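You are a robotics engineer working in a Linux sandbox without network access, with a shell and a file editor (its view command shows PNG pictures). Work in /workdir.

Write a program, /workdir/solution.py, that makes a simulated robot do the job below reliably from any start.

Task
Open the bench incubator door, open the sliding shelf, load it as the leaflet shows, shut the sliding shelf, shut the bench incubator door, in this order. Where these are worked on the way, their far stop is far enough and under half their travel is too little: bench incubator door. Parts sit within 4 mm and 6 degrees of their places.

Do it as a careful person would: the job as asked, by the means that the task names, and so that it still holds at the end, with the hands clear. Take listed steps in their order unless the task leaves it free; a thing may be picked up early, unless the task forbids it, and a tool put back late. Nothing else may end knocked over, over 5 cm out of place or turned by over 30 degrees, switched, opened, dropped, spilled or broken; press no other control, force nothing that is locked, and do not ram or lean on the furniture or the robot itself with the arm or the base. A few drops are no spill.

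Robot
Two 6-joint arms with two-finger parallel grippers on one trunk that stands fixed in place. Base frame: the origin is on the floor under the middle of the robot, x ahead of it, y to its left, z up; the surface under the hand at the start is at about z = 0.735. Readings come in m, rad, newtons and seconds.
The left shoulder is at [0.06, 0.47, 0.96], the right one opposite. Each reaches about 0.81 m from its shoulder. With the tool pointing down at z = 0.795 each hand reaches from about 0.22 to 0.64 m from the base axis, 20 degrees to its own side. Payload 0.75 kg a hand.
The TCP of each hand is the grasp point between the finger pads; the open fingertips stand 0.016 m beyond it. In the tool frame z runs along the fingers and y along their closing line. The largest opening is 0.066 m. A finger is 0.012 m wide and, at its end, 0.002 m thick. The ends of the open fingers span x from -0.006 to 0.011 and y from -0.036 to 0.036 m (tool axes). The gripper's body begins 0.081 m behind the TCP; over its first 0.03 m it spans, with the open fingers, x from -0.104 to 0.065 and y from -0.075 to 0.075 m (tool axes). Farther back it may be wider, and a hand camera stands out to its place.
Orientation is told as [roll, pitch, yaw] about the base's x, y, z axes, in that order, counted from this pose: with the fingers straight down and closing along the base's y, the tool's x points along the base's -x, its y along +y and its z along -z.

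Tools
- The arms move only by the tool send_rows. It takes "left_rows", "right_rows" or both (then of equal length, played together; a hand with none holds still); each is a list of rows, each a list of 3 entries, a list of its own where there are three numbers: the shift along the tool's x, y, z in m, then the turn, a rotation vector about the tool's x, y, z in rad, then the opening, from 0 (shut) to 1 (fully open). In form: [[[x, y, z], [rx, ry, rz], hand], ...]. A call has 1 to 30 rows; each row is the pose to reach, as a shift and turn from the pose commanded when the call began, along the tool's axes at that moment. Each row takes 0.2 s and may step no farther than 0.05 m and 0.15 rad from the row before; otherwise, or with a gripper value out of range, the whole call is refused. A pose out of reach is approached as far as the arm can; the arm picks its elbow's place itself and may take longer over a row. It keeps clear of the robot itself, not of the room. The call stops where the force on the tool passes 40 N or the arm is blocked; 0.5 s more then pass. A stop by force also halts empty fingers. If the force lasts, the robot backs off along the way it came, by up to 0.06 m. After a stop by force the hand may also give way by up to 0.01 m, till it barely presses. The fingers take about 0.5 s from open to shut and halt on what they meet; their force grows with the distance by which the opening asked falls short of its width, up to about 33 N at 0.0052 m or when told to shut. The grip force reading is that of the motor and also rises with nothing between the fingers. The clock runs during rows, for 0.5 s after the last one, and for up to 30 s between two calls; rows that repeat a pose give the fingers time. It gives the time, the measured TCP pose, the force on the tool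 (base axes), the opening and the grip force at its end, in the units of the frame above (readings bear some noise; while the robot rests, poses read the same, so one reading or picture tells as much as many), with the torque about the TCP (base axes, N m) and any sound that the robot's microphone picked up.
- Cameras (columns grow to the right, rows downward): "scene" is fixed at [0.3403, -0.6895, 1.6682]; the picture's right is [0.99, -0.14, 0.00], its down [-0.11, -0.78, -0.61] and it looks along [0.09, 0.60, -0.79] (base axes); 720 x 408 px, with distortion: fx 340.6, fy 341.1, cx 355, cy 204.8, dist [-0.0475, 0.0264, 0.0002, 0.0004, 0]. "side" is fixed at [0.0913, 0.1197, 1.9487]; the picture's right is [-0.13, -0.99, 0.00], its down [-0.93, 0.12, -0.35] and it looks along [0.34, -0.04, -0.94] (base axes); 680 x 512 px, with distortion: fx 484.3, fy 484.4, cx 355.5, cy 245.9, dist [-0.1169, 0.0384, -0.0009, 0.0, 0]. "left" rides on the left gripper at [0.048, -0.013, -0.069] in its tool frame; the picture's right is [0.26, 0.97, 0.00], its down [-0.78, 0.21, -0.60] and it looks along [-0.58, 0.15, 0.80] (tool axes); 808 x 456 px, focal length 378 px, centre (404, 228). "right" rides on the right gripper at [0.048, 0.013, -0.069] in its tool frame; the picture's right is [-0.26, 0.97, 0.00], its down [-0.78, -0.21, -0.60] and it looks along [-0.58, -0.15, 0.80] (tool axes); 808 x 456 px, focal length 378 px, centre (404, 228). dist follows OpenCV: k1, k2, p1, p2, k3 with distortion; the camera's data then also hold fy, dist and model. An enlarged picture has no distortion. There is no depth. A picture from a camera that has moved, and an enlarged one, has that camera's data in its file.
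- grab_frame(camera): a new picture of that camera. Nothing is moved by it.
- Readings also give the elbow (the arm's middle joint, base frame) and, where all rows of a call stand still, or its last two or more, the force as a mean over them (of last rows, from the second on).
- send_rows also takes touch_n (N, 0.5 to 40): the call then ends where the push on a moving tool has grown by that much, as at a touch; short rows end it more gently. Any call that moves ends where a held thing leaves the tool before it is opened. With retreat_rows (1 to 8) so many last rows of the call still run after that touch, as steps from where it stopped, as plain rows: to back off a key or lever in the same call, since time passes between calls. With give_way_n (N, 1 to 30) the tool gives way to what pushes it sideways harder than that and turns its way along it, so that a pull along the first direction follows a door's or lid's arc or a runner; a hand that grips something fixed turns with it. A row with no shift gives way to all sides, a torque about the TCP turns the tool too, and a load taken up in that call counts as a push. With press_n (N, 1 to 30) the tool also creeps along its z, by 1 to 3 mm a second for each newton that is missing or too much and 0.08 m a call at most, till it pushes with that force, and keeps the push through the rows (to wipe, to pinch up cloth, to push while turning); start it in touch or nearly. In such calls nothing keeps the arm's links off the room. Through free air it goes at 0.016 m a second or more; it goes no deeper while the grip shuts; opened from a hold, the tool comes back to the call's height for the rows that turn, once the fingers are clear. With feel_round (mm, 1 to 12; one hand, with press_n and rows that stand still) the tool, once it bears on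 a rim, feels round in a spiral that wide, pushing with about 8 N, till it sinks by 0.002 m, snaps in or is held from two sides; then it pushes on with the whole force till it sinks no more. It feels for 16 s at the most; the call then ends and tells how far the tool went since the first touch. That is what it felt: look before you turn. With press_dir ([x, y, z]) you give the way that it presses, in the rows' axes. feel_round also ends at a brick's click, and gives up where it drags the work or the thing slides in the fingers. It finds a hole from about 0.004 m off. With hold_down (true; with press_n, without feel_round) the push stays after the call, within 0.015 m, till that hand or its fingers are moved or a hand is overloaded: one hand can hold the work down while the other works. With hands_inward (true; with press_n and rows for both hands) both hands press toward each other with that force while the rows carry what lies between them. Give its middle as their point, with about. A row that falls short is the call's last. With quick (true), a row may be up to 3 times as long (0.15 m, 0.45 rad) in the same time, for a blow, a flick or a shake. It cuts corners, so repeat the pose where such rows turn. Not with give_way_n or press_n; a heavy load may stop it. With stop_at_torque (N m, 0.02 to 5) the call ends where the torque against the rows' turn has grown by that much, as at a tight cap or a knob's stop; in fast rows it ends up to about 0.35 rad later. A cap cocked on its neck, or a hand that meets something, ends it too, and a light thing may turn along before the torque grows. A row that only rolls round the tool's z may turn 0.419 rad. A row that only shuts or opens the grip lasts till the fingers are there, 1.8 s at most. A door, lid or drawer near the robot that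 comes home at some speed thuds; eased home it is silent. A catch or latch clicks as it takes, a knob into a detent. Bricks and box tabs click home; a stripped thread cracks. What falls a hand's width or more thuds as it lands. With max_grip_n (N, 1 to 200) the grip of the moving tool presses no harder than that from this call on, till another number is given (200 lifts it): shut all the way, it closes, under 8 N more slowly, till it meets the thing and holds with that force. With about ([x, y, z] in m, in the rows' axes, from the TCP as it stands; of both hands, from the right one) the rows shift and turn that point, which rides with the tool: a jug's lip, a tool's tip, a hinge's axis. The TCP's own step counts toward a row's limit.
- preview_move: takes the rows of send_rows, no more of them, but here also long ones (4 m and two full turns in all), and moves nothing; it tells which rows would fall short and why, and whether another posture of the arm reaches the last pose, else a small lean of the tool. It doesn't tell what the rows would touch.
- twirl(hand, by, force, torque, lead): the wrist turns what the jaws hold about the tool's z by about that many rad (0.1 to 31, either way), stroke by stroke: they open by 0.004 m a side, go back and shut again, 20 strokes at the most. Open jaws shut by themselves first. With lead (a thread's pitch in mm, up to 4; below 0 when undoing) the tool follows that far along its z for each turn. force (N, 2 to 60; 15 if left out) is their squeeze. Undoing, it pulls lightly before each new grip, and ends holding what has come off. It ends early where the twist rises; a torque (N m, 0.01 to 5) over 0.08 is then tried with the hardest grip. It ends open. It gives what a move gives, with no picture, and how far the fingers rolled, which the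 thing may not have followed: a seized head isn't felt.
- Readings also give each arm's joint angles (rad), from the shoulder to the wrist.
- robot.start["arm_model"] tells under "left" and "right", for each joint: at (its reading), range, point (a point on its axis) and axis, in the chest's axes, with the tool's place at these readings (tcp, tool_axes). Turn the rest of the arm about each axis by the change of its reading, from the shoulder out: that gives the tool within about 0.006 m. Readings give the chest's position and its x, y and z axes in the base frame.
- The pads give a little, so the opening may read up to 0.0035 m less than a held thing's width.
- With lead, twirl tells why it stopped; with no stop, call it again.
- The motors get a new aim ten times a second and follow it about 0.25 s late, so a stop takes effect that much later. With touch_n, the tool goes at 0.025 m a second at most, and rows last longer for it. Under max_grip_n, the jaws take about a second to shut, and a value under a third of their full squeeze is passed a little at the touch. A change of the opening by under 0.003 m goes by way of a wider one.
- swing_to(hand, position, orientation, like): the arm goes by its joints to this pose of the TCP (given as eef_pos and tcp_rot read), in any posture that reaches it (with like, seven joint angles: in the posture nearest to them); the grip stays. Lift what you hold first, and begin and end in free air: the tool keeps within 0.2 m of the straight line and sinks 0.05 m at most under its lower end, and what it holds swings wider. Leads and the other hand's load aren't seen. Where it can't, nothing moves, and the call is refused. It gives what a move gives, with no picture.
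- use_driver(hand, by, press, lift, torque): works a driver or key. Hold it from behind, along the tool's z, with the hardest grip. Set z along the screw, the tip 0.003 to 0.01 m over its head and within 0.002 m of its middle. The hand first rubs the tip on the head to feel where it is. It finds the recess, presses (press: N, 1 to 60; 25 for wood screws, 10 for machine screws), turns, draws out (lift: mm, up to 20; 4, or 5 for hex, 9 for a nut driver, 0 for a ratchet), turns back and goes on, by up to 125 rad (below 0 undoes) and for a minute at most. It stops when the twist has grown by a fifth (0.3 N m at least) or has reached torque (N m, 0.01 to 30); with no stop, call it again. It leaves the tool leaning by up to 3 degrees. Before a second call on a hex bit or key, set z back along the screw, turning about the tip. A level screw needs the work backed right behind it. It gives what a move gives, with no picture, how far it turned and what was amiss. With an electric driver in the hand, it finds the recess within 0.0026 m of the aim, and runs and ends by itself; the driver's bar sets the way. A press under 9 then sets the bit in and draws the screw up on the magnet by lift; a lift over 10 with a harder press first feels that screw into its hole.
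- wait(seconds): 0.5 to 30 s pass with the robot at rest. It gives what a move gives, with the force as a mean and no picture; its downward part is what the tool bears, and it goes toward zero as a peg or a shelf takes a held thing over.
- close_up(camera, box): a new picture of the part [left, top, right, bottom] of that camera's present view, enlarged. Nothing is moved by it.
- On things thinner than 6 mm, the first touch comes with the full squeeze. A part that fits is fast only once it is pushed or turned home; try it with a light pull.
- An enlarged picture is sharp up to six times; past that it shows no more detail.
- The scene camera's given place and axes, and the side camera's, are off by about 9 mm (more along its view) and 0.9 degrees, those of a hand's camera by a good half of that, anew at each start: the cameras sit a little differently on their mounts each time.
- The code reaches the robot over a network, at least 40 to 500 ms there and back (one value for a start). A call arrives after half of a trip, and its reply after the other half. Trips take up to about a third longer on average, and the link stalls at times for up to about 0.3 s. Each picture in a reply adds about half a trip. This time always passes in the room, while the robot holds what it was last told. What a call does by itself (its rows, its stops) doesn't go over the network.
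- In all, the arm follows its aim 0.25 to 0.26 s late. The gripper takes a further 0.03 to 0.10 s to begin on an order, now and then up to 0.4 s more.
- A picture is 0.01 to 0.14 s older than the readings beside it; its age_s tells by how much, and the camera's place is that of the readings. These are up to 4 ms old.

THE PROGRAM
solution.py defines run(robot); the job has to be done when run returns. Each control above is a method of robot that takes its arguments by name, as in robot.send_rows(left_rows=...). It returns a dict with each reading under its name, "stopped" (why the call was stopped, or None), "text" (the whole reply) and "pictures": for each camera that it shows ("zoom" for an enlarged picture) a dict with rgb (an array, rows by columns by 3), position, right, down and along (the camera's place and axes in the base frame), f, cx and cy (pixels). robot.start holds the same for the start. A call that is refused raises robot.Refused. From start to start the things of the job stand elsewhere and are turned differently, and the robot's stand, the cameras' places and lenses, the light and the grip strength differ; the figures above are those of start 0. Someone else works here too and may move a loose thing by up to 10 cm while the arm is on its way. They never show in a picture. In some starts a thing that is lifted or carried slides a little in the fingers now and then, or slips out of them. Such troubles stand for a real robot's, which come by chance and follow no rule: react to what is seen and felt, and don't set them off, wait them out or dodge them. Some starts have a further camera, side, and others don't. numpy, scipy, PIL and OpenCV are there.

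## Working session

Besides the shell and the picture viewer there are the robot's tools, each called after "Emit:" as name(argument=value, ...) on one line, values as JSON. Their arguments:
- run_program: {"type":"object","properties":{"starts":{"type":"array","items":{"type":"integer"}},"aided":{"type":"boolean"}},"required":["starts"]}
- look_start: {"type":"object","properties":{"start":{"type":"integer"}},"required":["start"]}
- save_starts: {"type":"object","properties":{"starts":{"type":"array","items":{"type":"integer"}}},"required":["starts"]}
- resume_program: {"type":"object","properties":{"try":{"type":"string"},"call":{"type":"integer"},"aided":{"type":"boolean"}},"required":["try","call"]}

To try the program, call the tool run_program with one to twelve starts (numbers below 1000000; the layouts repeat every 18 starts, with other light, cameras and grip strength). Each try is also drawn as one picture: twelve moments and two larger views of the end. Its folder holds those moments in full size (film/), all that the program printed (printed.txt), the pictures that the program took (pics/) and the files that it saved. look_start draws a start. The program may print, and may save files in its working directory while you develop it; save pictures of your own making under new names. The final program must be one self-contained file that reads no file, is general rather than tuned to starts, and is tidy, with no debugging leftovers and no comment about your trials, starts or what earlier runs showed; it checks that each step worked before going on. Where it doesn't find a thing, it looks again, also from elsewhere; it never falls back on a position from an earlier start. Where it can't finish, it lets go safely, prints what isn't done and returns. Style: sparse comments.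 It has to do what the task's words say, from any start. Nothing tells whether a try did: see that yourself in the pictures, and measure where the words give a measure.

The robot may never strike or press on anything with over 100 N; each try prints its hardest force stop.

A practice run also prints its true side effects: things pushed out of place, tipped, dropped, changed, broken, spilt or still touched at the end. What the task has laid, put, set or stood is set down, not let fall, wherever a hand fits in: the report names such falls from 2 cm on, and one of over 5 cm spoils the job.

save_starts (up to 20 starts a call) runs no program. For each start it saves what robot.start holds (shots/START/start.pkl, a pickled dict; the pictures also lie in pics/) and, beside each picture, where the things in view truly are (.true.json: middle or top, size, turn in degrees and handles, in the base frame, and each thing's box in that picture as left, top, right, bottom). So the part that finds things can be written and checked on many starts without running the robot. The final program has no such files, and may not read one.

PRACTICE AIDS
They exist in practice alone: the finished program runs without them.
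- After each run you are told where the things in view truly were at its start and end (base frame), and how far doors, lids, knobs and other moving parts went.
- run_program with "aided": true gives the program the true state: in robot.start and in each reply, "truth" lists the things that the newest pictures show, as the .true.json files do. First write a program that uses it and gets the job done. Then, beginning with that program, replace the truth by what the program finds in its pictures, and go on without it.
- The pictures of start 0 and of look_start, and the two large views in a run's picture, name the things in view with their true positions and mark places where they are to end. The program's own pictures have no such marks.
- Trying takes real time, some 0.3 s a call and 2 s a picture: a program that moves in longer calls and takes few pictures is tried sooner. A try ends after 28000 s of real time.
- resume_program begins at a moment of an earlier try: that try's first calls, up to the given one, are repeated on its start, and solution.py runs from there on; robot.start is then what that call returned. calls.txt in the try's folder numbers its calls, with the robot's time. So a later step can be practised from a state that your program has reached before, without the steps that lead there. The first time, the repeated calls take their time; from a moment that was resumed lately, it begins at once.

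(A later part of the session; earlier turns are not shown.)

Emit:
run_program(starts=[342,343,344,345,346,347], aided=false)

```text
start 342: the program ran to its end; ended at 1911 s after 858 calls; force stops 0; side effects: none; picture: runs/042_start342/film.png
truly, at the start (base frame, m): bench incubator door middle [0.498, 0.061, 0.871], turned to 0.0 degrees (shut 0.0, open 150.0); sliding shelf middle [0.628, 0.047, 0.824], slid to 0.0 (shut 0.0, open 0.235); orange-capped flask middle [0.324, 0.454, 0.772], turned -87.0 degrees; blue-capped flask middle [0.328, 0.37, 0.772], turned -99.0 degrees; orange-capped flask middle [0.32, 0.289, 0.772], turned -87.0 degrees; blue-capped flask middle [0.456, 0.45, 0.772], turned -93.0 degrees; blue-capped flask middle [0.45, 0.358, 0.772], turned -83.0 degrees; orange-capped flask middle [0.451, 0.285, 0.772], turned -90.0 degrees; dish carrier middle [0.42, 0.028, 0.752], turned -25.0 degrees; small culture dish middle [0.272, -0.085, 0.741], turned 65.0 degrees; small culture dish middle [0.379, -0.364, 0.741], turned 80.0 degrees; small culture dish middle [0.301, 0.07, 0.741], turned 87.0 degrees; small culture dish middle [0.276, -0.324, 0.741], turned 25.0 degrees; wick pan middle [0.494, -0.254, 0.747], turned -172.0 degrees; temperature logger middle [0.423, -0.456, 0.745], turned -116.0 degrees
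truly, at the end (base frame, m): bench incubator door middle [0.498, 0.061, 0.871], turned to -0.0 degrees (shut 0.0, open 150.0); sliding shelf middle [0.628, 0.047, 0.824], slid to -0.0 (shut 0.0, open 0.235); orange-capped flask middle [0.597, 0.037, 0.888], turned -90.0 degrees; blue-capped flask middle [0.596, -0.048, 0.862], turned -90.0 degrees; orange-capped flask middle [0.597, 0.037, 0.836], turned -90.0 degrees; blue-capped flask middle [0.597, -0.048, 0.836], turned -90.0 degrees; blue-capped flask middle [0.596, -0.048, 0.888], turned -90.0 degrees; orange-capped flask middle [0.597, 0.038, 0.862], turned -90.0 degrees; dish carrier middle [0.609, 0.14, 0.84], turned -90.0 degrees; small culture dish middle [0.649, 0.119, 0.835], turned -163.0 degrees; small culture dish middle [0.567, 0.161, 0.835], turned -42.0 degrees; small culture dish middle [0.65, 0.162, 0.835], turned -168.0 degrees; small culture dish middle [0.567, 0.118, 0.835], turned -37.0 degrees; wick pan middle [0.691, -0.002, 0.835], turned -90.0 degrees; temperature logger middle [0.703, 0.138, 0.833], turned 90.0 degrees; light switch rocker middle [0.45, 0.695, 1.193], turned to 7.0 degrees (shut -7.0, open 7.0)
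truly, parts that move: bench incubator door turns from 0 (shut) to 150 (open) degrees: 0 at the start, 0 to 79.9 on the way, -0 at the end; sliding shelf slides from 0 (shut) to 235 (open) mm: 0 at the start, 0 to 200.5 on the way, -0 at the end; light switch rocker turns from -7 (shut) to 7 (open) degrees: 7 at the start, 7 to 7 on the way, 7 at the end

start 343: the program ran to its end; ended at 1742 s after 820 calls; force stops 0; side effects: none; picture: runs/042_start343/film.png
truly, at the start (base frame, m): bench incubator door middle [0.498, 0.061, 0.871], turned to 0.0 degrees (shut 0.0, open 150.0); sliding shelf middle [0.628, 0.047, 0.824], slid to 0.0 (shut 0.0, open 0.235); orange-capped flask middle [0.324, 0.454, 0.772], turned -87.0 degrees; blue-capped flask middle [0.302, 0.383, 0.772], turned -91.0 degrees; orange-capped flask middle [0.34, 0.283, 0.772], turned 172.0 degrees; blue-capped flask middle [0.452, 0.455, 0.772], turned -92.0 degrees; blue-capped flask middle [0.437, 0.375, 0.772], turned -95.0 degrees; orange-capped flask middle [0.446, 0.291, 0.772], turned -83.0 degrees; dish carrier middle [0.278, -0.304, 0.752], turned -25.0 degrees; small culture dish middle [0.486, -0.347, 0.741], turned -1.0 degrees; small culture dish middle [0.36, -0.529, 0.741], turned 38.0 degrees; small culture dish middle [0.3, -0.443, 0.741], turned 26.0 degrees; small culture dish middle [0.423, -0.22, 0.741], turned 45.0 degrees; wick pan middle [0.346, -0.022, 0.747], turned -5.0 degrees; temperature logger middle [0.552, -0.279, 0.745], turned -143.0 degrees
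truly, at the end (base frame, m): bench incubator door middle [0.498, 0.061, 0.871], turned to 0.0 degrees (shut 0.0, open 150.0); sliding shelf middle [0.628, 0.047, 0.824], slid to -0.0 (shut 0.0, open 0.235); orange-capped flask middle [0.596, 0.039, 0.888], turned -90.0 degrees; blue-capped flask middle [0.597, -0.048, 0.888], turned -90.0 degrees; orange-capped flask middle [0.596, 0.039, 0.836], turned -90.0 degrees; blue-capped flask middle [0.597, -0.049, 0.862], turned -90.0 degrees; blue-capped flask middle [0.596, -0.048, 0.836], turned -90.0 degrees; orange-capped flask middle [0.596, 0.039, 0.862], turned -90.0 degrees; dish carrier middle [0.611, 0.14, 0.84], turned 90.0 degrees; small culture dish middle [0.569, 0.119, 0.835], turned 89.0 degrees; small culture dish middle [0.652, 0.119, 0.835], turned 142.0 degrees; small culture dish middle [0.651, 0.161, 0.835], turned 174.0 degrees; wick pan middle [0.692, -0.001, 0.835], turned -90.0 degrees; temperature logger middle [0.701, 0.14, 0.833], turned 89.0 degrees; light switch rocker middle [0.45, 0.695, 1.193], turned to 7.0 degrees (shut -7.0, open 7.0)
truly, parts that move: bench incubator door turns from 0 (shut) to 150 (open) degrees: 0 at the start, 0 to 79.7 on the way, 0 at the end; sliding shelf slides from 0 (shut) to 235 (open) mm: 0 at the start, 0 to 196.2 on the way, -0 at the end; light switch rocker turns from -7 (shut) to 7 (open) degrees: 7 at the start, 7 to 7 on the way, 7 at the end

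start 344: the program ran to its end; ended at 1654 s after 745 calls; force stops 0; side effects: bi door is still touched; picture: runs/042_start344/film.png
truly, at the start (base frame, m): bench incubator door middle [0.498, 0.011, 0.871], turned to 0.0 degrees (shut 0.0, open 150.0); sliding shelf middle [0.628, -0.003, 0.824], slid to 0.0 (shut 0.0, open 0.235); orange-capped flask middle [0.326, 0.399, 0.772], turned -82.0 degrees; blue-capped flask middle [0.339, 0.316, 0.772], turned -88.0 degrees; orange-capped flask middle [0.323, 0.235, 0.772], turned -88.0 degrees; blue-capped flask middle [0.452, 0.393, 0.772], turned -93.0 degrees; blue-capped flask middle [0.451, 0.319, 0.772], turned -86.0 degrees; orange-capped flask middle [0.443, 0.248, 0.772], turned -88.0 degrees; dish carrier middle [0.288, -0.091, 0.752], turned -100.0 degrees; small culture dish middle [0.402, -0.231, 0.741], turned 145.0 degrees; small culture dish middle [0.334, -0.505, 0.741], turned 159.0 degrees; small culture dish middle [0.28, -0.198, 0.741], turned 67.0 degrees; small culture dish middle [0.456, -0.346, 0.741], turned 34.0 degrees; wick pan middle [0.371, 0.046, 0.747], turned 82.0 degrees; temperature logger middle [0.56, -0.271, 0.745], turned 107.0 degrees
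truly, at the end (base frame, m): bench incubator door middle [0.327, -0.144, 0.871], turned to 79.3 degrees (shut 0.0, open 150.0); sliding shelf middle [0.437, -0.003, 0.824], slid to 0.1908 (shut 0.0, open 0.235); deck of the sliding shelf top [0.441, 0.0, 0.823], turned -90.0 degrees; orange-capped flask middle [0.326, 0.399, 0.772], turned -82.0 degrees; blue-capped flask middle [0.339, 0.316, 0.772], turned -88.0 degrees; orange-capped flask middle [0.323, 0.235, 0.772], turned -88.0 degrees; blue-capped flask middle [0.452, 0.393, 0.772], turned -93.0 degrees; blue-capped flask middle [0.451, 0.319, 0.772], turned -86.0 degrees; orange-capped flask middle [0.443, 0.248, 0.772], turned -88.0 degrees; dish carrier middle [0.42, 0.089, 0.84], turned -91.0 degrees; small culture dish middle [0.402, -0.231, 0.741], turned 145.0 degrees; small culture dish middle [0.434, -0.428, 0.741], turned 40.0 degrees; small culture dish middle [0.462, 0.11, 0.835], turned 111.0 degrees; small culture dish middle [0.456, -0.346, 0.741], turned 34.0 degrees; wick pan middle [0.501, -0.051, 0.835], turned 90.0 degrees; temperature logger middle [0.51, 0.088, 0.833], turned -90.0 degrees
truly, parts that move: bench incubator door turns from 0 (shut) to 150 (open) degrees: 0 at the start, 0 to 79.6 on the way, 79.3 at the end; sliding shelf slides from 0 (shut) to 235 (open) mm: 0 at the start, 0 to 195.2 on the way, 190.8 at the end; light switch rocker turns from -7 (shut) to 7 (open) degrees: 7 at the start, 7 to 7 on the way, 7 at the end
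Stopped while loading part 5 (dish): the hand has no room to set the dish down as it is held. Not done: loading part 5 (dish), loading part 6 (dish), loading part 7 (dish), loading part 8 (orange flask), loading part 9 (orange flask), loading part 10 (orange flask), loading part 11 (blue flask), loading part 12 (blue flask), loading part 13 (blue flask), checking the dishes, shutting the shelf, shutting the door, clearing the hands

start 345: the program ran to its end; ended at 1896 s after 932 calls; force stops 0; side effects: none; picture: runs/042_start345/film.png
truly, at the start (base frame, m): bench incubator door middle [0.498, 0.061, 0.871], turned to 0.0 degrees (shut 0.0, open 150.0); sliding shelf middle [0.628, 0.047, 0.824], slid to 0.0 (shut 0.0, open 0.235); orange-capped flask middle [0.324, 0.454, 0.772], turned -87.0 degrees; blue-capped flask middle [0.323, 0.359, 0.772], turned -96.0 degrees; orange-capped flask middle [0.324, 0.285, 0.772], turned -88.0 degrees; blue-capped flask middle [0.448, 0.468, 0.772], turned 140.0 degrees; blue-capped flask middle [0.446, 0.372, 0.772], turned -91.0 degrees; orange-capped flask middle [0.445, 0.294, 0.772], turned -84.0 degrees; dish carrier middle [0.442, 0.109, 0.752], turned 173.0 degrees; small culture dish middle [0.376, -0.254, 0.741], turned -3.0 degrees; small culture dish middle [0.505, -0.369, 0.741], turned -63.0 degrees; small culture dish middle [0.343, -0.335, 0.741], turned 66.0 degrees; small culture dish middle [0.445, -0.194, 0.741], turned 176.0 degrees; wick pan middle [0.339, -0.166, 0.747], turned -27.0 degrees; temperature logger middle [0.449, -0.288, 0.745], turned 170.0 degrees
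truly, at the end (base frame, m): bench incubator door middle [0.498, 0.061, 0.871], turned to -0.0 degrees (shut 0.0, open 150.0); sliding shelf middle [0.628, 0.047, 0.824], slid to -0.0 (shut 0.0, open 0.235); orange-capped flask middle [0.596, 0.037, 0.888], turned -90.0 degrees; blue-capped flask middle [0.597, -0.048, 0.862], turned -90.0 degrees; orange-capped flask middle [0.596, 0.037, 0.862], turned -90.0 degrees; blue-capped flask middle [0.596, -0.048, 0.888], turned -90.0 degrees; blue-capped flask middle [0.597, -0.049, 0.836], turned -90.0 degrees; orange-capped flask middle [0.596, 0.038, 0.836], turned -90.0 degrees; dish carrier middle [0.609, 0.139, 0.84], turned 90.0 degrees; small culture dish middle [0.568, 0.118, 0.835], turned 169.0 degrees; small culture dish middle [0.65, 0.118, 0.835], turned 52.0 degrees; small culture dish middle [0.568, 0.16, 0.835], turned -5.0 degrees; small culture dish middle [0.649, 0.161, 0.835], turned -97.0 degrees; wick pan middle [0.691, -0.001, 0.835], turned -90.0 degrees; temperature logger middle [0.701, 0.139, 0.833], turned -90.0 degrees; light switch rocker middle [0.45, 0.695, 1.193], turned to 7.0 degrees (shut -7.0, open 7.0)
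truly, parts that move: bench incubator door turns from 0 (shut) to 150 (open) degrees: 0 at the start, 0 to 79.5 on the way, -0 at the end; sliding shelf slides from 0 (shut) to 235 (open) mm: 0 at the start, 0 to 194.5 on the way, -0 at the end; light switch rocker turns from -7 (shut) to 7 (open) degrees: 7 at the start, 7 to 7 on the way, 7 at the end

start 346: the program ran to its end; ended at 2022 s after 928 calls; force stops 0; side effects: none; picture: runs/042_start346/film.png
truly, at the start (base frame, m): bench incubator door middle [0.498, 0.061, 0.871], turned to 0.0 degrees (shut 0.0, open 150.0); sliding shelf middle [0.628, 0.047, 0.824], slid to 0.0 (shut 0.0, open 0.235); orange-capped flask middle [0.328, 0.451, 0.772], turned -90.0 degrees; blue-capped flask middle [0.324, 0.371, 0.772], turned -94.0 degrees; orange-capped flask middle [0.324, 0.285, 0.772], turned -88.0 degrees; blue-capped flask middle [0.452, 0.455, 0.772], turned -92.0 degrees; blue-capped flask middle [0.45, 0.372, 0.772], turned 99.0 degrees; orange-capped flask middle [0.449, 0.295, 0.772], turned -93.0 degrees; dish carrier middle [0.505, -0.228, 0.752], turned 42.0 degrees; small culture dish middle [0.352, -0.025, 0.741], turned -68.0 degrees; small culture dish middle [0.411, -0.348, 0.741], turned -27.0 degrees; small culture dish middle [0.288, -0.282, 0.741], turned -40.0 degrees; small culture dish middle [0.486, -0.395, 0.741], turned 15.0 degrees; wick pan middle [0.383, 0.086, 0.747], turned -58.0 degrees; temperature logger middle [0.329, -0.396, 0.745], turned -68.0 degrees
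truly, at the end (base frame, m): bench incubator door middle [0.498, 0.061, 0.871], turned to -0.0 degrees (shut 0.0, open 150.0); sliding shelf middle [0.628, 0.047, 0.824], slid to -0.0 (shut 0.0, open 0.235); orange-capped flask middle [0.597, 0.038, 0.888], turned -90.0 degrees; blue-capped flask middle [0.597, -0.049, 0.862], turned -90.0 degrees; orange-capped flask middle [0.597, 0.038, 0.836], turned -90.0 degrees; blue-capped flask middle [0.597, -0.049, 0.836], turned -90.0 degrees; blue-capped flask middle [0.597, -0.049, 0.888], turned -90.0 degrees; orange-capped flask middle [0.597, 0.038, 0.862], turned -90.0 degrees; dish carrier middle [0.611, 0.138, 0.84], turned 90.0 degrees; small culture dish middle [0.652, 0.159, 0.835], turned -24.0 degrees; small culture dish middle [0.569, 0.117, 0.835], turned 93.0 degrees; small culture dish middle [0.57, 0.16, 0.835], turned 170.0 degrees; small culture dish middle [0.651, 0.117, 0.835], turned 60.0 degrees; wick pan middle [0.691, -0.002, 0.835], turned 90.0 degrees; temperature logger middle [0.702, 0.139, 0.833], turned 90.0 degrees; light switch rocker middle [0.45, 0.695, 1.193], turned to 7.0 degrees (shut -7.0, open 7.0)
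truly, parts that move: bench incubator door turns from 0 (shut) to 150 (open) degrees: 0 at the start, 0 to 79.7 on the way, -0 at the end; sliding shelf slides from 0 (shut) to 235 (open) mm: 0 at the start, 0 to 196.4 on the way, -0 at the end; light switch rocker turns from -7 (shut) to 7 (open) degrees: 7 at the start, 7 to 7 on the way, 7 at the end

start 347: the program ran to its end; ended at 1845 s after 842 calls; force stops 0; side effects: none; picture: runs/042_start347/film.png
truly, at the start (base frame, m): bench incubator door middle [0.498, 0.011, 0.871], turned to 0.0 degrees (shut 0.0, open 150.0); sliding shelf middle [0.628, -0.003, 0.824], slid to 0.0 (shut 0.0, open 0.235); orange-capped flask middle [0.337, 0.39, 0.772], turned -90.0 degrees; blue-capped flask middle [0.334, 0.309, 0.772], turned -94.0 degrees; orange-capped flask middle [0.324, 0.235, 0.772], turned -88.0 degrees; blue-capped flask middle [0.452, 0.405, 0.772], turned -92.0 degrees; blue-capped flask middle [0.448, 0.307, 0.772], turned -92.0 degrees; orange-capped flask middle [0.451, 0.235, 0.772], turned -90.0 degrees; dish carrier middle [0.437, -0.016, 0.752], turned 164.0 degrees; small culture dish middle [0.385, -0.309, 0.741], turned -38.0 degrees; small culture dish middle [0.467, -0.201, 0.741], turned -27.0 degrees; small culture dish middle [0.313, -0.168, 0.741], turned -2.0 degrees; small culture dish middle [0.548, -0.421, 0.741], turned 103.0 degrees; wick pan middle [0.366, -0.442, 0.747], turned 119.0 degrees; temperature logger middle [0.265, -0.552, 0.745], turned -120.0 degrees
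truly, at the end (base frame, m): bench incubator door middle [0.498, 0.011, 0.871], turned to 0.0 degrees (shut 0.0, open 150.0); sliding shelf middle [0.628, -0.003, 0.824], slid to -0.0 (shut 0.0, open 0.235); orange-capped flask middle [0.596, -0.011, 0.888], turned -90.0 degrees; blue-capped flask middle [0.596, -0.097, 0.888], turned -90.0 degrees; blue-capped flask middle [0.596, -0.098, 0.836], turned -90.0 degrees; blue-capped flask middle [0.596, -0.099, 0.862], turned -90.0 degrees; orange-capped flask middle [0.596, -0.012, 0.836], turned -90.0 degrees; dish carrier middle [0.609, 0.09, 0.84], turned 90.0 degrees; small culture dish middle [0.649, 0.068, 0.835], turned 5.0 degrees; small culture dish middle [0.649, 0.112, 0.835], turned -63.0 degrees; small culture dish middle [0.568, 0.112, 0.835], turned 42.0 degrees; small culture dish middle [0.568, 0.068, 0.835], turned -167.0 degrees; wick pan middle [0.692, -0.051, 0.835], turned 90.0 degrees; temperature logger middle [0.701, 0.09, 0.833], turned -90.0 degrees; light switch rocker middle [0.45, 0.645, 1.193], turned to 7.0 degrees (shut -7.0, open 7.0)
truly, parts that move: bench incubator door turns from 0 (shut) to 150 (open) degrees: 0 at the start, 0 to 79.7 on the way, 0 at the end; sliding shelf slides from 0 (shut) to 235 (open) mm: 0 at the start, 0 to 196.8 on the way, -0 at the end; light switch rocker turns from -7 (shut) to 7 (open) degrees: 7 at the start, 7 to 7 on the way, 7 at the end
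```

```bash
cd /workdir; ls; cmp solution.py exp/final_040.py && echo same; wc -l solution.py src/*; ls runs/042_start344; cat runs/042_start344/printed.txt
```

```text
ed.py
exp
final.sh
lg
mk.sh
mont.py
pics
runs
shots
solution.py
src
start0
tr.py
v
same
  2097 solution.py
   319 src/a_arm.py
    85 src/b_solid.py
   217 src/c_vision.py
   125 src/d_calib.py
   215 src/e_scene.py
    93 src/f_find.py
   397 src/g_plan.py
   237 src/h_hand.py
   434 src/i_job.py
    79 src/z_dev.py
  4298 total
calls.txt
film
film.png
pics
printed.txt
solution.py
Stopped while loading part 5 (dish): the hand has no room to set the dish down as it is held. Not done: loading part 5 (dish), loading part 6 (dish), loading part 7 (dish), loading part 8 (orange flask), loading part 9 (orange flask), loading part 10 (orange flask), loading part 11 (blue flask), loading part 12 (blue flask), loading part 13 (blue flask), checking the dishes, shutting the shelf, shutting the door, clearing the hands
```

View /workdir/runs/042_start344/film.png

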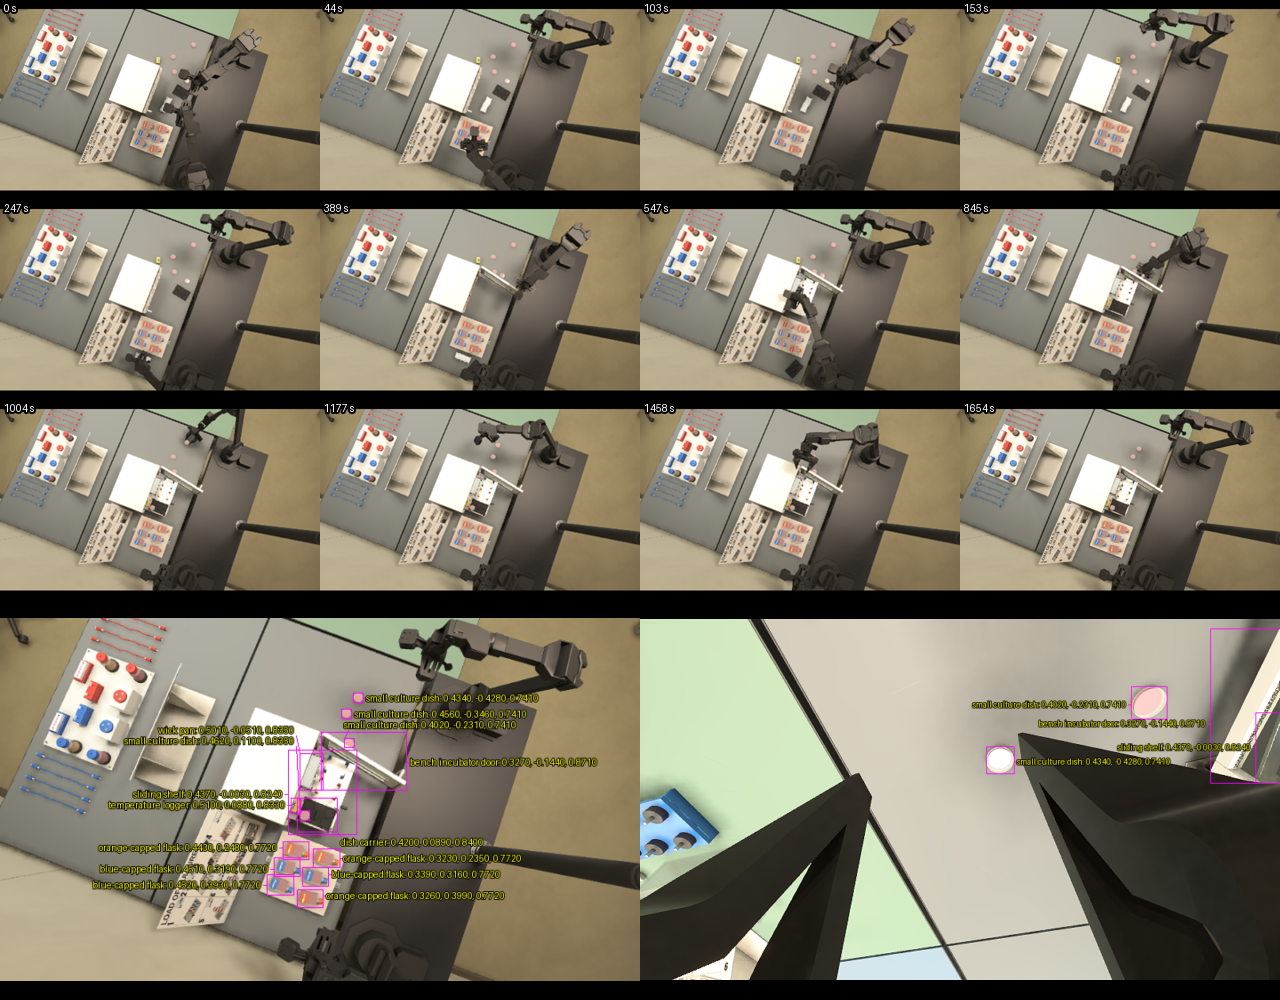

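```bash
cd /workdir; cat src/h_hand.py src/i_job.py
```

```text
# ---------------------------------------------------------------- handling

HOVER = 0.006
GAZES = np.array([about(2, yaw) @ about(1, lean) @ about(0, roll) @ DOWN for yaw in np.arange(16) * np.pi / 8
                  for lean in (-0.7, -0.35, 0, 0.3, 0.6) for roll in (-0.35, 0, 0.35)])


class Hand(Arm):
    """An arm that knows the bench and handles the things on it."""

    def __init__(self, link, name):
        super().__init__(link, name)
        self.rest = flat(0.27, self.side * 0.45, 1.05) @ pose(DOWN)
        self.bench = self.other = self.thing = self.held = self.grasp = None

    @property
    def load(self):
        return carry(self.held, self.thing.kind.solid) if self.thing else join()

    @property
    def width(self):
        return self.grasp.width if self.thing else self.opening

    @property
    def world(self):
        return self.bench.solids(self.thing)

    def park(self):
        if norm((self.tool - self.rest)[:3, 3]) > 0.02:
            self.travel(self.rest)

    def travel(self, tool):
        if tool is not self.rest:
            self.other.park()
        self.trim = np.zeros(6)
        up, pace = (tool[2, :3], 0.03) if self.thing else (None, 0.04)
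        for leg in Roadmap(self, [self.aimed, self.angles(tool)], self.width, self.world, self.load, up).legs():
            self.follow(leg[1:], pace)

    def clear_of(self, tool, length):
        return way_out(self, tool, self.width, self.world, length, self.load)

    def back_off(self, length):
        self.line(self.clear_of(self.forward(self.aimed), length), 0.012)

    def views(self, points, without=None, distances=(0.17, 0.22, 0.28)):
        """Pictures of these points, each from another side."""
        sight = carry(self.mount, np.outer(distances, unit(np.array([0, -0.3, 1]))))
        tools = np.concatenate([pose(GAZES, points.mean(0) - GAZES @ reach) for reach in sight])
        tools = tools[hazard(self, tools, SPAN, self.world, roomy=0.03) < 1]
        blockers, sights = self.bench.solids(without), (tools @ self.mount)[:, :3, 3] - points.mean(0)
        shown = np.array([copy.copy(self.open_shot).stand(tool).shows(points, blockers).mean() for tool in tools])
        merit = shown + 0.7 * unit(sights)[:, 2] - norm(sights) + RANDOM.normal(0, 0.02, len(tools))
        while (shown > 0.15).any():
            effort = norm((self.angles(tools) - self.aimed) * LEVERS)
            best = np.argmax(merit - 0.4 * effort + (shown > 0.15) * 100)
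            self.travel(tools[best])
            if self.opening < SPAN:
                self.grip(SPAN)
            yield self.watch()
            shown[best] = 0
            merit -= 0.5 * np.exp(-(norm(unit(sights) - unit(sights[best])) / 0.4) ** 2)

    def watch(self):
        """Take a picture, and note which of the things that it should show are gone."""
        shot = self.look()
        blockers = carry(shot.tool, self.load)
        for thing in self.bench.things:
            if thing is not self.thing and not thing.seated and not thing.lost:
                thing.lost = self.bench.misses(thing, shot, blockers)
        return shot

    def find_again(self, thing):
        """Look at a thing where it is believed to be."""
        for shot in itertools.islice(self.views(thing.points, thing), 3):
            if self.bench.refit(thing, [shot], 0.008):
                return shot
        thing.lost = True
        raise Retry(f"the {thing.kind.name} is not where it was")

    def reach(self, tool, tolerance=0.002):
        self.line(tool, 0.012)
        for _ in range(3):
            dbg('      reach', (self.tool - tool)[:3, 3] * 1e3)  # DEV
            if norm((self.tool - tool)[:3, 3]) < tolerance:
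                return
            self.correct()
        if norm((self.tool - tool)[:3, 3]) > 0.006:
            raise Retry(f"something is in the way of the {self.name} hand")

    def approach(self, thing, grasp):
        """Bring the open hand close to a thing, and see that it is still there."""
        for _ in range(2):
            shots, kind = [self.find_again(thing)], thing.kind
            costs = hold_costs(kind, [(self, grasp)], thing.frame, self.bench.solids(thing))
            thing.frame, self.opening = thing.frame @ kind.turns[costs.argmin()], grasp.wide
            self.travel(self.clear_of(grasp.on(thing.frame), 0.035))
            shots.append(self.watch())
            if thing.lost:
                raise Retry(f"the {kind.name} has moved")
            if self.bench.fit(thing, shots[1:], 0.003).support > POOR_FIT + 0.05:
                break
        self.bench.refit(thing, shots, 0.003)

    def pick(self, thing, grasp):
        self.approach(thing, grasp)
        kind, world = thing.kind, self.bench.solids(thing)
        thing.lost = True
        self.reach(grasp.on(thing.frame))
        self.grip(0)
        dbg('    gripped', kind.name, self.gap, grasp.width)  # DEV
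        if not grasp.holds(self.gap):
            self.grip(grasp.wide)
            raise Retry(f"the grip missed the {kind.name}")
        slip = inverse(self.tool) @ thing.frame @ grasp.tool
        self.held = twist(np.r_[slip[:3, 3] * [1, 0, 1], rotvec(slip[:3, :3]) * [0, 1, 0]]) @ inverse(grasp.closed)
        self.thing, self.grasp, thing.lost = thing, grasp, False
        self.trim, self.aimed = np.zeros(6), self.q
        if self.bench.on_shelf(thing):
            self.line(shifted(self.tool, max(depth_of(kind, thing.frame, world) + 0.004, 0.02) * UP), 0.008)
        else:
            self.back_off(0.025)
        self.see_load()

    def see_load(self):
        """Measure how the thing lies between the fingers."""
        if not self.grasp.holds(self.gap):
            raise Retry(f"the {self.thing.kind.name} slipped out")
        shot = self.watch()
        fit = self.grasp.fit(self.thing.kind, shot, self.held, self.world)
        dbg('    load', self.thing.kind.name, round(fit.support, 2), fit.count, fit.change * 1e3, self.gap, off(self.thing.kind, fit.frame))  # DEV
        if fit.support > GOOD_FIT:
            self.held = inverse(shot.tool) @ fit.frame

    def suited(self, frames):
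        """That one of the frames, in any of the load's equal turns, which gives the hand most room."""
        frames = (frames[..., None, :, :] @ self.thing.kind.turns).reshape(-1, 4, 4)
        costs = hazard(self, frames @ inverse(self.held), self.grasp.ajar, self.world)
        return frames[np.argmin(costs + 10 * norm((frames - self.tool)[:, :3, 3]))]

    def bring(self, frame, height):
        """Carry the load to where a short straight move leads to this height above a frame."""
        near = self.clear_of(self.holding_at(frame, height), 0.025)
        self.back_off(0.02)
        self.travel(near)
        self.see_load()

    def holding_at(self, frame, lift=0.0):
        tool = self.grasp.kept(frame @ inverse(self.held), frame[:3, 3])
        q = self.angles(shifted(tool, max(lift, 0) * UP))
        if not self.allows(q, 0.06) or clearance(arm_solids(self, q[None], self.width), self.world)[0] < -0.002:
            raise Retry(f"the hand has no room to set the {self.thing.kind.name} down as it is held")
        return shifted(tool, lift * UP)

    def above(self, frame):
        return (self.tool - frame @ inverse(self.held))[2, 3]

    def set_down(self, frames, leeway=0.011):
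        thing, frame = self.thing, self.suited(frames)
        height = depth_of(thing.kind, frame, self.world) + 0.002
        self.bring(frame, height)
        self.line(self.holding_at(frame, height), 0.008)
        for press in (0.001, 0.003):
            self.line(self.holding_at(frame, -press), 0.005)
            if self.above(frame) < 0.001:
                break
        dbg('    down', self.above(frame) * 1e3)  # DEV
        if self.above(frame) > leeway:
            raise Retry(f"the {thing.kind.name} met something on its way down")
        if frame[2, 3] < TABLE + 0.04:
            self.held = inverse(self.tool) @ shifted(self.tool @ self.held, -self.above(frame) * UP)
        self.release(self.grasp.wide, 0.035)
        thing.frame[:3, :3] = about(2, yaw_of(thing.frame @ inverse(frame))) @ frame[:3, :3]

    def highest(self, frame, held):
        self.see_load()
        dbg('    highest', (self.tool @ self.held - frame)[:3, 3] * 1e3, carry(self.tool @ self.held - frame, self.thing.kind.solid)[0, :4, 2] * 1e3, 1e3 * self.grasp.height(self.thing.kind.solid, self.tool, self.held, held, frame), self.force, moving())  # DEV
        return self.grasp.height(self.thing.kind.solid, self.tool, self.held, held, frame)

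    def insert(self, middle, depth):
        """Lower the load, which is just above its seat, between guides of this depth."""
        mouth = max(depth - 0.003, 0.6 * depth)
        for x, y in ((0, 0), (0, 0), (-1, 0), (1, 0), (0, 1), (0, -1)):
            frame = flat(0.0014 * x, 0.0014 * y) @ middle
            self.reach(self.holding_at(frame, depth + HOVER), 0.003)
            self.see_load()
            if norm(rotvec((inverse(self.tool) @ self.holding_at(frame))[:3, :3])) > 0.03:
                self.reach(self.holding_at(frame, depth + HOVER), 0.003)
            held = self.held
            self.aim(self.holding_at(frame, depth - 0.001), held[:3, 3])
            self.dip(self.holding_at(frame, max(depth - 0.01, -0.003))[2, 3])
            height = self.highest(frame, held)
            if height > mouth and depth < 0.008:
                self.stir()
                height = self.highest(frame, held)
            if 0.0025 < height < mouth:
                self.line(self.holding_at(frame, -0.002), 0.008)
                height = self.highest(frame, held)
            if height < np.clip(mouth, 0.0036, 0.004 + 0.1 * depth):
                return self.release(self.grasp.ajar, 0.035 + depth)
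        raise Retry(f"the {self.thing.kind.name} does not go into its place")

    def release(self, opening, length):
        self.relax()
        if self.thing:
            self.thing.frame, self.thing = self.tool @ self.held, None
        self.grip(opening)
        self.back_off(length)

    def recover(self):
        """Get clear after a mishap, and set down what is still in the hand."""
        self.trim = np.zeros(6)
        self.relax()
        if self.thing and not self.grasp.holds(self.gap):
            self.thing.lost = True
            self.release(self.grasp.ajar, 0.03)
        elif self.thing and self.grasp is PAN_PINCH:
            self.thing.lost = True
            self.let_go()
        elif self.thing:
            self.back_off(0.03)
            self.see_load()
            kind = self.thing.kind
            lie = max(kind.lies, key=lambda lie: from_above(kind, lie, inverse(self.held)))
            self.set_down(free_spots(kind, join(self.world, carry(self.tool, self.load)), lie, self.bench.tray), 0.022)
        elif clearance(arm_solids(self, self.q[None], self.width), self.world)[0] < ROOMY:
            self.back_off(0.035)

    def let_go(self):
        """Lower the load where it is, till something bears it, and release it."""
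        if self.thing:
            with contextlib.suppress(Retry):
                while (self.tool - self.forward(self.aimed))[2, 3] < 0.005:
                    self.line(shifted(self.forward(self.aimed), -0.004 * UP))
            self.release(self.grasp.ajar, 0.04)


# ---------------------------------------------------------------- the job

SURVEY = ((0.33, 0.99, 1.2, 0.15), (0.29, 1.04, 0.1, -0.4), (0.26, 0.95, -0.4, 0.0),
          (0.37, 1.04, -1.4, -0.15), (0.42, 1.05, -2.7, 0.15))
DOOR_HOLD = flat(-0.047, 0.31, 0.179) @ pose(DOWN) @ flat(-PAD)
SHELF_HOLD = flat(-0.108, 0.031, 0.0245) @ pose(about(1, -0.9) @ DOWN) @ flat(-PAD, 0, -0.008)
RELAY_AREA = block((-310, -150), (-170, 200), (0, 16))
SEARCH_PLACES = np.array(list(itertools.product((0.3, 0.48), np.arange(-0.5, 0.6, 0.18))))


def take_stock(shots):
    cabinet = find_cabinet(shots)
    if cabinet is None:
        raise Retry("the incubator was not found")
    bench = Bench(cabinet)
    for kind, count in STOCK.items():
        fits = spot(kind, shots, TABLE + kind.raised, bench.furniture(), most=count + 2)
        fits.sort(key=lambda fit: -fit.support)
        dbg('found', kind.name, [(round(float(f.score), 2), round(float(f.support), 2)) for f in fits])  # DEV
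        if len(fits) < count or fits[count - 1].support < GOOD_FIT:
            raise Retry(f"not every {kind.name} was found")
        bench.things += [Thing(kind, fit.frame) for fit in fits[:count]]
    return bench


class Job:
    def __init__(self, robot):
        link = Link(robot)
        self.hands = self.left, self.right = Hand(link, "left"), Hand(link, "right")
        self.left.other, self.right.other = self.right, self.left
        self.bench, self.seats = None, leaflet()
        self.sweep_rows = itertools.cycle(np.add.outer([0.01, -0.06, -0.025], 0.14 * np.arange(4)))
        self.loader, self.drawn = self.left, SHELF_ENOUGH

    def sweep(self):
        """Pictures from all over the bench, each time from other places."""
        shots, rows = [], next(self.sweep_rows)
        self.right.follow(self.right.angles(self.right.rest), 0.045)
        for hand in self.hands:
            for row, y in enumerate(rows):
                for x, z, yaw, lean in SURVEY[::(-1) ** (row + 1)]:
                    q = hand.angles(flat(x, hand.side * y, z, hand.side * (yaw + 0.2 * row - 0.3))
                                    @ pose(about(1, lean) @ DOWN))
                    if hand.allows(q, 0.04):
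                        hand.follow(q, 0.045)
                        shots.append(hand.look())
            hand.follow(hand.angles(hand.rest), 0.045)
        return shots

    def survey(self):
        shots = self.sweep()
        calibration = Calibration(self.hands, shots)
        bench = take_stock(shots)
        calibration.level([(thing.kind.edges, thing.frame, TABLE + thing.kind.raised) for thing in bench.things],
                          bench.furniture())
        bench = take_stock(shots)
        flasks = join(*[thing.solid for thing in bench.things if thing.kind.raised]).reshape(-1, 3) * 1000
        bench.tray = block(*np.c_[flasks.min(0) - 20, flasks.max(0) + 20][:2], (0, flasks[:, 2].min()))
        self.bench = self.left.bench = self.right.bench = bench

    def swing_door(self, hand, angles):
        """Lead the door by its handle through these angles, till it stays behind or its catch has taken."""
        bench = self.bench
        hand.opening = 0.036
        hold = bench.door_at(bench.angle) @ DOOR_HOLD
        hand.travel(shifted(hold, 0.06 * UP))
        hand.reach(hold)
        hand.grip(0)
        start, clicks = bench.angle - bench.bearing(hand.tool), hand.link.clicks
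        try:
            if not 0.008 < hand.gap < 0.015:
                raise Retry("the grip missed the door's handle")
            for before, angle in itertools.pairwise([bench.angle, *angles]):
                arc = [bench.door_at(step) @ DOOR_HOLD for step in np.linspace(before, angle, 12)[1:]]
< truncated lines 314-358 >
...aces):
        """Lead the shelf by its handle through these places, till it meets a stop. Tells whether it did."""
        bench, hand = self.bench, self.left
        self.hand_shelf_to(hand)
        hand.opening = 0.03
        hold = bench.deck @ SHELF_HOLD
        hand.travel(hold @ flat(z=-0.05))
        hand.reach(hold)
        hand.grip(0)
        start, forces, lags = hand.tool[0, 3], [], []
        try:
            if not 0.005 < hand.gap < 0.013:
                raise Retry("the grip missed the shelf's handle")
            for place in places:
                hand.line(bench.deck @ flat(bench.out - place) @ SHELF_HOLD, 0.008)
                forces.append(hand.force)
                lags.append(hand.tool[0, 3] + place)
                dbg('   shelf', place, bench.out + start - hand.tool[0, 3], hand.force)  # DEV
                rises = norm(forces[-2:] - forces[0])
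                if rises[-1] > 8.5 and (rises[0] > 5 or abs(lags[-1] - lags[0]) > 0.002):
                    return True
            return False
        finally:
            bench.slide(bench.deck @ flat(hand.tool[0, 3] - start))
            hand.release(0.03, 0.045)
            self.see_shelf()

    def see_shelf(self):
        bench, spread = self.bench, [0.012, 0.005, 0.004, 0, 0, 0.012]
        if bench.out < 0.05:
            return
        shots = list(itertools.islice(self.loader.views(carry(bench.deck, SHELF_EDGES[::20, 0] + 0.002 * UP)), 3))
        if not bench.refit_shelf(shots, spread):
            bench.refit_shelf(shots, spread, np.arange(-0.016, bench.out + 0.008, 0.016))

    def hand_shelf_to(self, hand):
        """The arms differ by a few millimetres, so the one that works at the shelf measures it itself."""
        if hand is not self.loader:
            self.loader = hand
            self.see_shelf()

    def open_shelf(self):
        for enough in (SHELF_ENOUGH, SHELF_ENOUGH - 0.008):
            self.slide_shelf(SHELF_OUT + np.array([-0.008, -0.003, 0.001]))
            if self.bench.out > enough:
                self.drawn = self.bench.out
                return
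        raise Retry("the shelf is not out far enough")

    def shut_shelf(self):
        """A stop is only felt after a run-up. One that comes a little early is tried again."""
        for enough in (0.0025, 0.006):
            if self.bench.out < 0.015:
                self.slide_shelf([0.02])
            if self.slide_shelf(np.arange(0.007, -0.02, -0.001)) and self.bench.out < enough:
                return
        raise Retry("the shelf is not shut")

    def loose(self, *kinds):
        return [thing for kind in kinds for thing in self.bench.things if thing.kind is kind and not thing.seated]

    def carry_out(self, move):
        say(move)  # DEV
        if move.cost > TOUCHING:
            raise Retry(f"there is no way to move the {move.thing.kind.name}")
        if move.spot is None or move.spot[2, 3] > TABLE + 0.04:
            self.hand_shelf_to(move.arm)
        move.arm.pick(move.thing, move.grasp)
        if move.spot is not None:
            move.arm.set_down(move.spot)
            self.seek_lost()

    def goal_of(self, thing, bench):
        return next(seat for seat in self.seats if seat.kind is thing.kind and not seat.filled).goal(bench)

    def make_room(self):
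        """Move aside what the open door and shelf would cover, unless that is easier once the door is open."""
        bench, later = self.bench, self.bench.opened(SHELF_OUT)
        keep_clear = join(later.fittings(), carry(bench.cabinet, RELAY_AREA))
        self.tidy()
        for thing in [thing for thing in self.loose(*STOCK) if not bench.on_shelf(thing)] * 2:
            goal = self.goal_of(thing, later)
            if (in_the_open(thing.kind, thing.frame[None], keep_clear)[0]
                    and (thing.kind.raised or Router(self.hands, thing, goal, later, later).here.min() < 40)):
                continue
            move, put_off = (Router(self.hands, thing, goal, now, later, keep_clear).relay()
                             for now in (bench, bench.opened(0)))
            if move.cost < min(TOUCHING, put_off.cost + 20):
                self.carry_out(move)
            elif put_off.cost < TOUCHING:
                keep_clear = join(keep_clear, carry(put_off.spot, thing.kind.solid))

    def next_move(self, seat):
        """The best carry toward filling a seat. What lies astray on the shelf is dealt with first."""
        bench = self.bench
        astray = [thing for thing in self.loose(*STOCK) if bench.on_shelf(thing)]
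        for thing in astray:
            if thing.kind is not seat.kind:
                return Router(self.hands, thing, self.goal_of(thing, bench), bench, bench).relay()
        if astray and seat.kind is PAN:
            return Move(0, astray[0], (self.left, PAN_PINCH))
        routers = [Router(self.hands, thing, seat.goal(bench), bench, bench)
                   for thing in astray or self.loose(seat.kind)]
        move = min((router.direct() for router in routers), key=lambda move: move.cost)
        if seat.kind is PAN:
            move.spot = seat.goal(bench)
        if move.cost > min(TOUCHING, routers[0].there.min() + 40):
            move = min([move] + [router.relay() for router in routers], key=lambda move: move.cost)
        return move

    def uncover(self, thing):
        """Take away what keeps the hands from a thing: shelf, door, or else its nearest neighbour."""
        bench = self.bench
        ways = ((0.055, DOOR_OPEN), (0.055, self.halfway()), (0.025, 0.3))
        costs = [Router(self.hands, thing, thing.frame, bench.opened(*way), bench).here.min() for way in ways]
        dbg('   UNCOVER', thing.kind.name, costs)  # DEV
        if min(costs) < TOUCHING:
            out, angle = ways[np.argmin(costs + np.array([0, 30, 60]))]
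            self.slide_shelf([out])
            if angle < DOOR_OPEN:
                self.bring_door([angle])
        elif not self.move_neighbour(thing):
            raise Mishap(f"no hand can get at the {thing.kind.name}")

    def move_neighbour(self, thing):
        """Take the nearest loose thing well away from this one. Tells whether there was any."""
        bench, later = self.bench, self.bench.opened(SHELF_OUT)
        around = carry(flat(*thing.frame[:2, 3], TABLE), block((-110, 110), (-110, 110), (0, 50)))
        neighbours = [other for other in self.loose(*STOCK)
                      if other is not thing and not other.lost and clearance(other.solid[None], around)[0] < 0]
        for other in sorted(neighbours, key=lambda other: clearance(other.solid[None], thing.solid, 0.2)[0]):
            move = Router(self.hands, other, self.goal_of(other, later), bench, later, around).relay()
            if move.cost < TOUCHING:
                self.carry_out(move)
                return True
        return False

    def tidy(self):
        """Find what is lost, and stand up what has fallen over."""
        for _ in range(8):
            self.seek_lost()
            thing = next((thing for thing in self.bench.things if thing.fallen), None)
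            if thing is None:
                return
            move = Router(self.hands, thing, self.goal_of(thing, self.bench), self.bench, self.bench).righting()
            if move.cost > TOUCHING:
                self.uncover(thing)
            else:
                self.carry_out(move)
        raise Mishap(f"the {thing.kind.name} cannot be stood up again")

    def reopen(self):
        self.tidy()
        if self.bench.angle < DOOR_ENOUGH:
            self.make_room()
            self.open_door()
        if self.bench.out < self.drawn - 0.007:
            self.make_room()
            self.open_shelf()

    def fill(self, seat):
        for _ in range(10):
            self.reopen()
            if self.check(seat):
                return
            self.reopen()
            move = self.next_move(seat)
            if move.cost > TOUCHING and not self.bench.on_shelf(move.thing):
                self.uncover(move.thing)
                continue
            self.carry_out(move)
            if move.spot is None:
                hand, frame = move.arm, move.arm.suited(seat.frame(self.bench))
                if seat.kind is PAN:
                    self.thread_pan(frame)
                else:
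                    hand.bring(frame, seat.depth + HOVER)
                hand.insert(frame, seat.depth)
        raise Mishap(f"the {seat.kind.name} does not get into its place")

    def review(self):
        """The wells are shallow, so the dishes are looked at once more when everything is loaded."""
        for seat in self.seats:
            if seat.kind is DISH:
                self.fill(seat)

    def thread_pan(self, frame):
        """Take the pinched pan, just above the guides, behind the posts to its seat."""
        hand, deck = self.left, self.bench.deck
        start = flat(*hand.thing.frame[:2, 3], deck[2, 3], yaw_of(hand.thing.frame))
        if norm((start - frame)[:2, 3]) < 0.01:
            return
        for stop in [start, *[stop for stop in deck @ PAN_WAY[1:] if stop[1, 3] < start[1, 3] + 0.03], frame]:
            for lift, least in ((0.019, 0.014), (0.0195, 0.013), (0.021, 0.011)):
                hand.reach(hand.holding_at(stop, lift), 0.003)
                hand.see_load()
                if carry(hand.tool, hand.load)[..., 2].min() > deck[2, 3] + least:
                    break
            else:
                raise Retry("the pan hangs too low")

    def check(self, seat):
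        """Look whether the thing that is at a seat sits in it."""
        bench = self.bench
        for thing in bench.things:
            if thing.kind is seat.kind and norm((thing.frame - seat.frame(bench))[:3, 3]) < 0.012:
                views, shots = self.loader.views(thing.points, thing), []
                for _ in range(2):
                    shots += itertools.islice(views, 2)
                    bench.refit_shelf(shots, [0.006, 0, 0.004, 0, 0, 0])
                    fit = thing.kind.fit_leaning(thing.frame, shots, bench.solids(thing))
                    dbg('    check', round(fit.support, 2), fit.count, fit.change * 1e3)  # DEV
                    thing.lost = fit.support < POOR_FIT
                    if not thing.lost:
                        thing.frame = shifted(fit.frame, -bench.seen_high * UP)
                    if seat.takes(thing, bench):
                        return True
        return False

    def seek_lost(self):
        for thing in self.bench.things * 2:
            if thing.lost:
                self.seek(thing)

    def sight(self, thing, place):
        """Fits of a thing around a place, the best first. It has to rest on something, and not inside it."""
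        bench, kind = self.bench, thing.kind
        others = join(*[other.solid for other in bench.things if not other.lost])
        blockers, taken = join(bench.furniture(), others), join(bench.fittings(), others)
        hand = self.left if place[1] > bench.cabinet[1, 3] - 0.12 else self.right
        points = np.c_[circle(0.05, *place, 12), np.full(12, TABLE + 0.03)]
        shots = list(itertools.islice(hand.views(np.vstack([points, points + 0.07 * UP]), thing, (0.24, 0.3)), 4))
        for shot, other in itertools.product(shots, bench.things):
            if other.kind is kind and not other.lost and shot.shows(other.points).any():
                shot.blank(other.points)
        fits = [fit for fit in sightings(kind, shots, blockers, place + [[-0.16], [0.16]])
                if fit.support > GOOD_FIT and fit.count > 80
                and clearance(carry(fit.frame, kind.solid)[None], taken)[0] > -0.005
                and clearance(carry(fit.frame, kind.solid)[None] - 0.01 * UP, blockers)[0] < 0]
        dbg('   SEEK', kind.name, place * 1e3, len(shots), [(f.frame[:3, 3] * 1e3, round(float(f.support), 2), f.count, off(kind, f.frame)) for f in fits])  # DEV
        return sorted(fits, key=lambda fit: -fit.evidence)

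    def seek(self, thing):
        """Look for a thing where it was last, then all over the bench. A faint sighting gets a second look.

        One that does not show may be wedged between others, so these are moved away.
        """
        last, fits = thing.frame[:2, 3], []
        for _ in range(2):
            for place in [last, *sorted(SEARCH_PLACES, key=lambda place: norm(place - last))]:
                seen = self.sight(thing, place)
                if seen and seen[0].evidence < SURE:
                    seen = self.sight(thing, seen[0].frame[:2, 3])
                fits += seen
                if seen and seen[0].evidence >= SURE:
                    break
            if fits:
                thing.frame, thing.lost = max(fits, key=lambda fit: fit.evidence).frame, False
                return
            thing.frame = flat(*last, TABLE)
            if self.move_neighbour(thing):
                return
        raise Mishap(f"the {thing.kind.name} cannot be found")

    def clear_hands(self):
        for hand in self.hands:
            hand.recover()
        for hand in self.hands:
            hand.park()

    def give_up(self):
        if self.bench and self.insist(self.clear_hands):
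            for hand in self.hands:
                with contextlib.suppress(Retry):
                    hand.let_go()

    def steps(self):
        return [("looking over the bench", self.survey), ("making room for the door", self.make_room),
                ("opening the door", self.open_door), ("making room for the shelf", self.make_room),
                ("opening the shelf", self.open_shelf),
                *[(f"loading part {number} ({seat.kind.name})", functools.partial(self.fill, seat))
                  for number, seat in enumerate(self.seats, 1)],
                ("checking the dishes", self.review), ("shutting the shelf", self.shut_shelf),
                ("shutting the door", self.shut_door), ("clearing the hands", self.clear_hands)]

    def insist(self, step):
        """Do a step, getting clear and starting afresh after each mishap. Returns the last one if it never works."""
        mishap = None
        for _ in range(10):
            try:
                if mishap and self.bench:
                    for hand in self.hands:
                        hand.recover()
                    self.see_shelf()
                return step()
            except (Retry, np.linalg.LinAlgError) as latest:
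                mishap = latest
                dbg('!!!! RETRY', mishap)  # DEV
            except Mishap as latest:
                return latest
        return mishap


def run(robot):
    job = Job(robot)
    steps = job.steps()
    steps = restore(job, steps)  # DEV
    for number, (name, step) in enumerate(steps):
        checkpoint(job, name)  # DEV
        mishap = job.insist(step)
        if mishap:
            job.give_up()
            print(f"Stopped while {name}: {mishap}. Not done:", ", ".join(name for name, _ in steps[number:]))
            return
```

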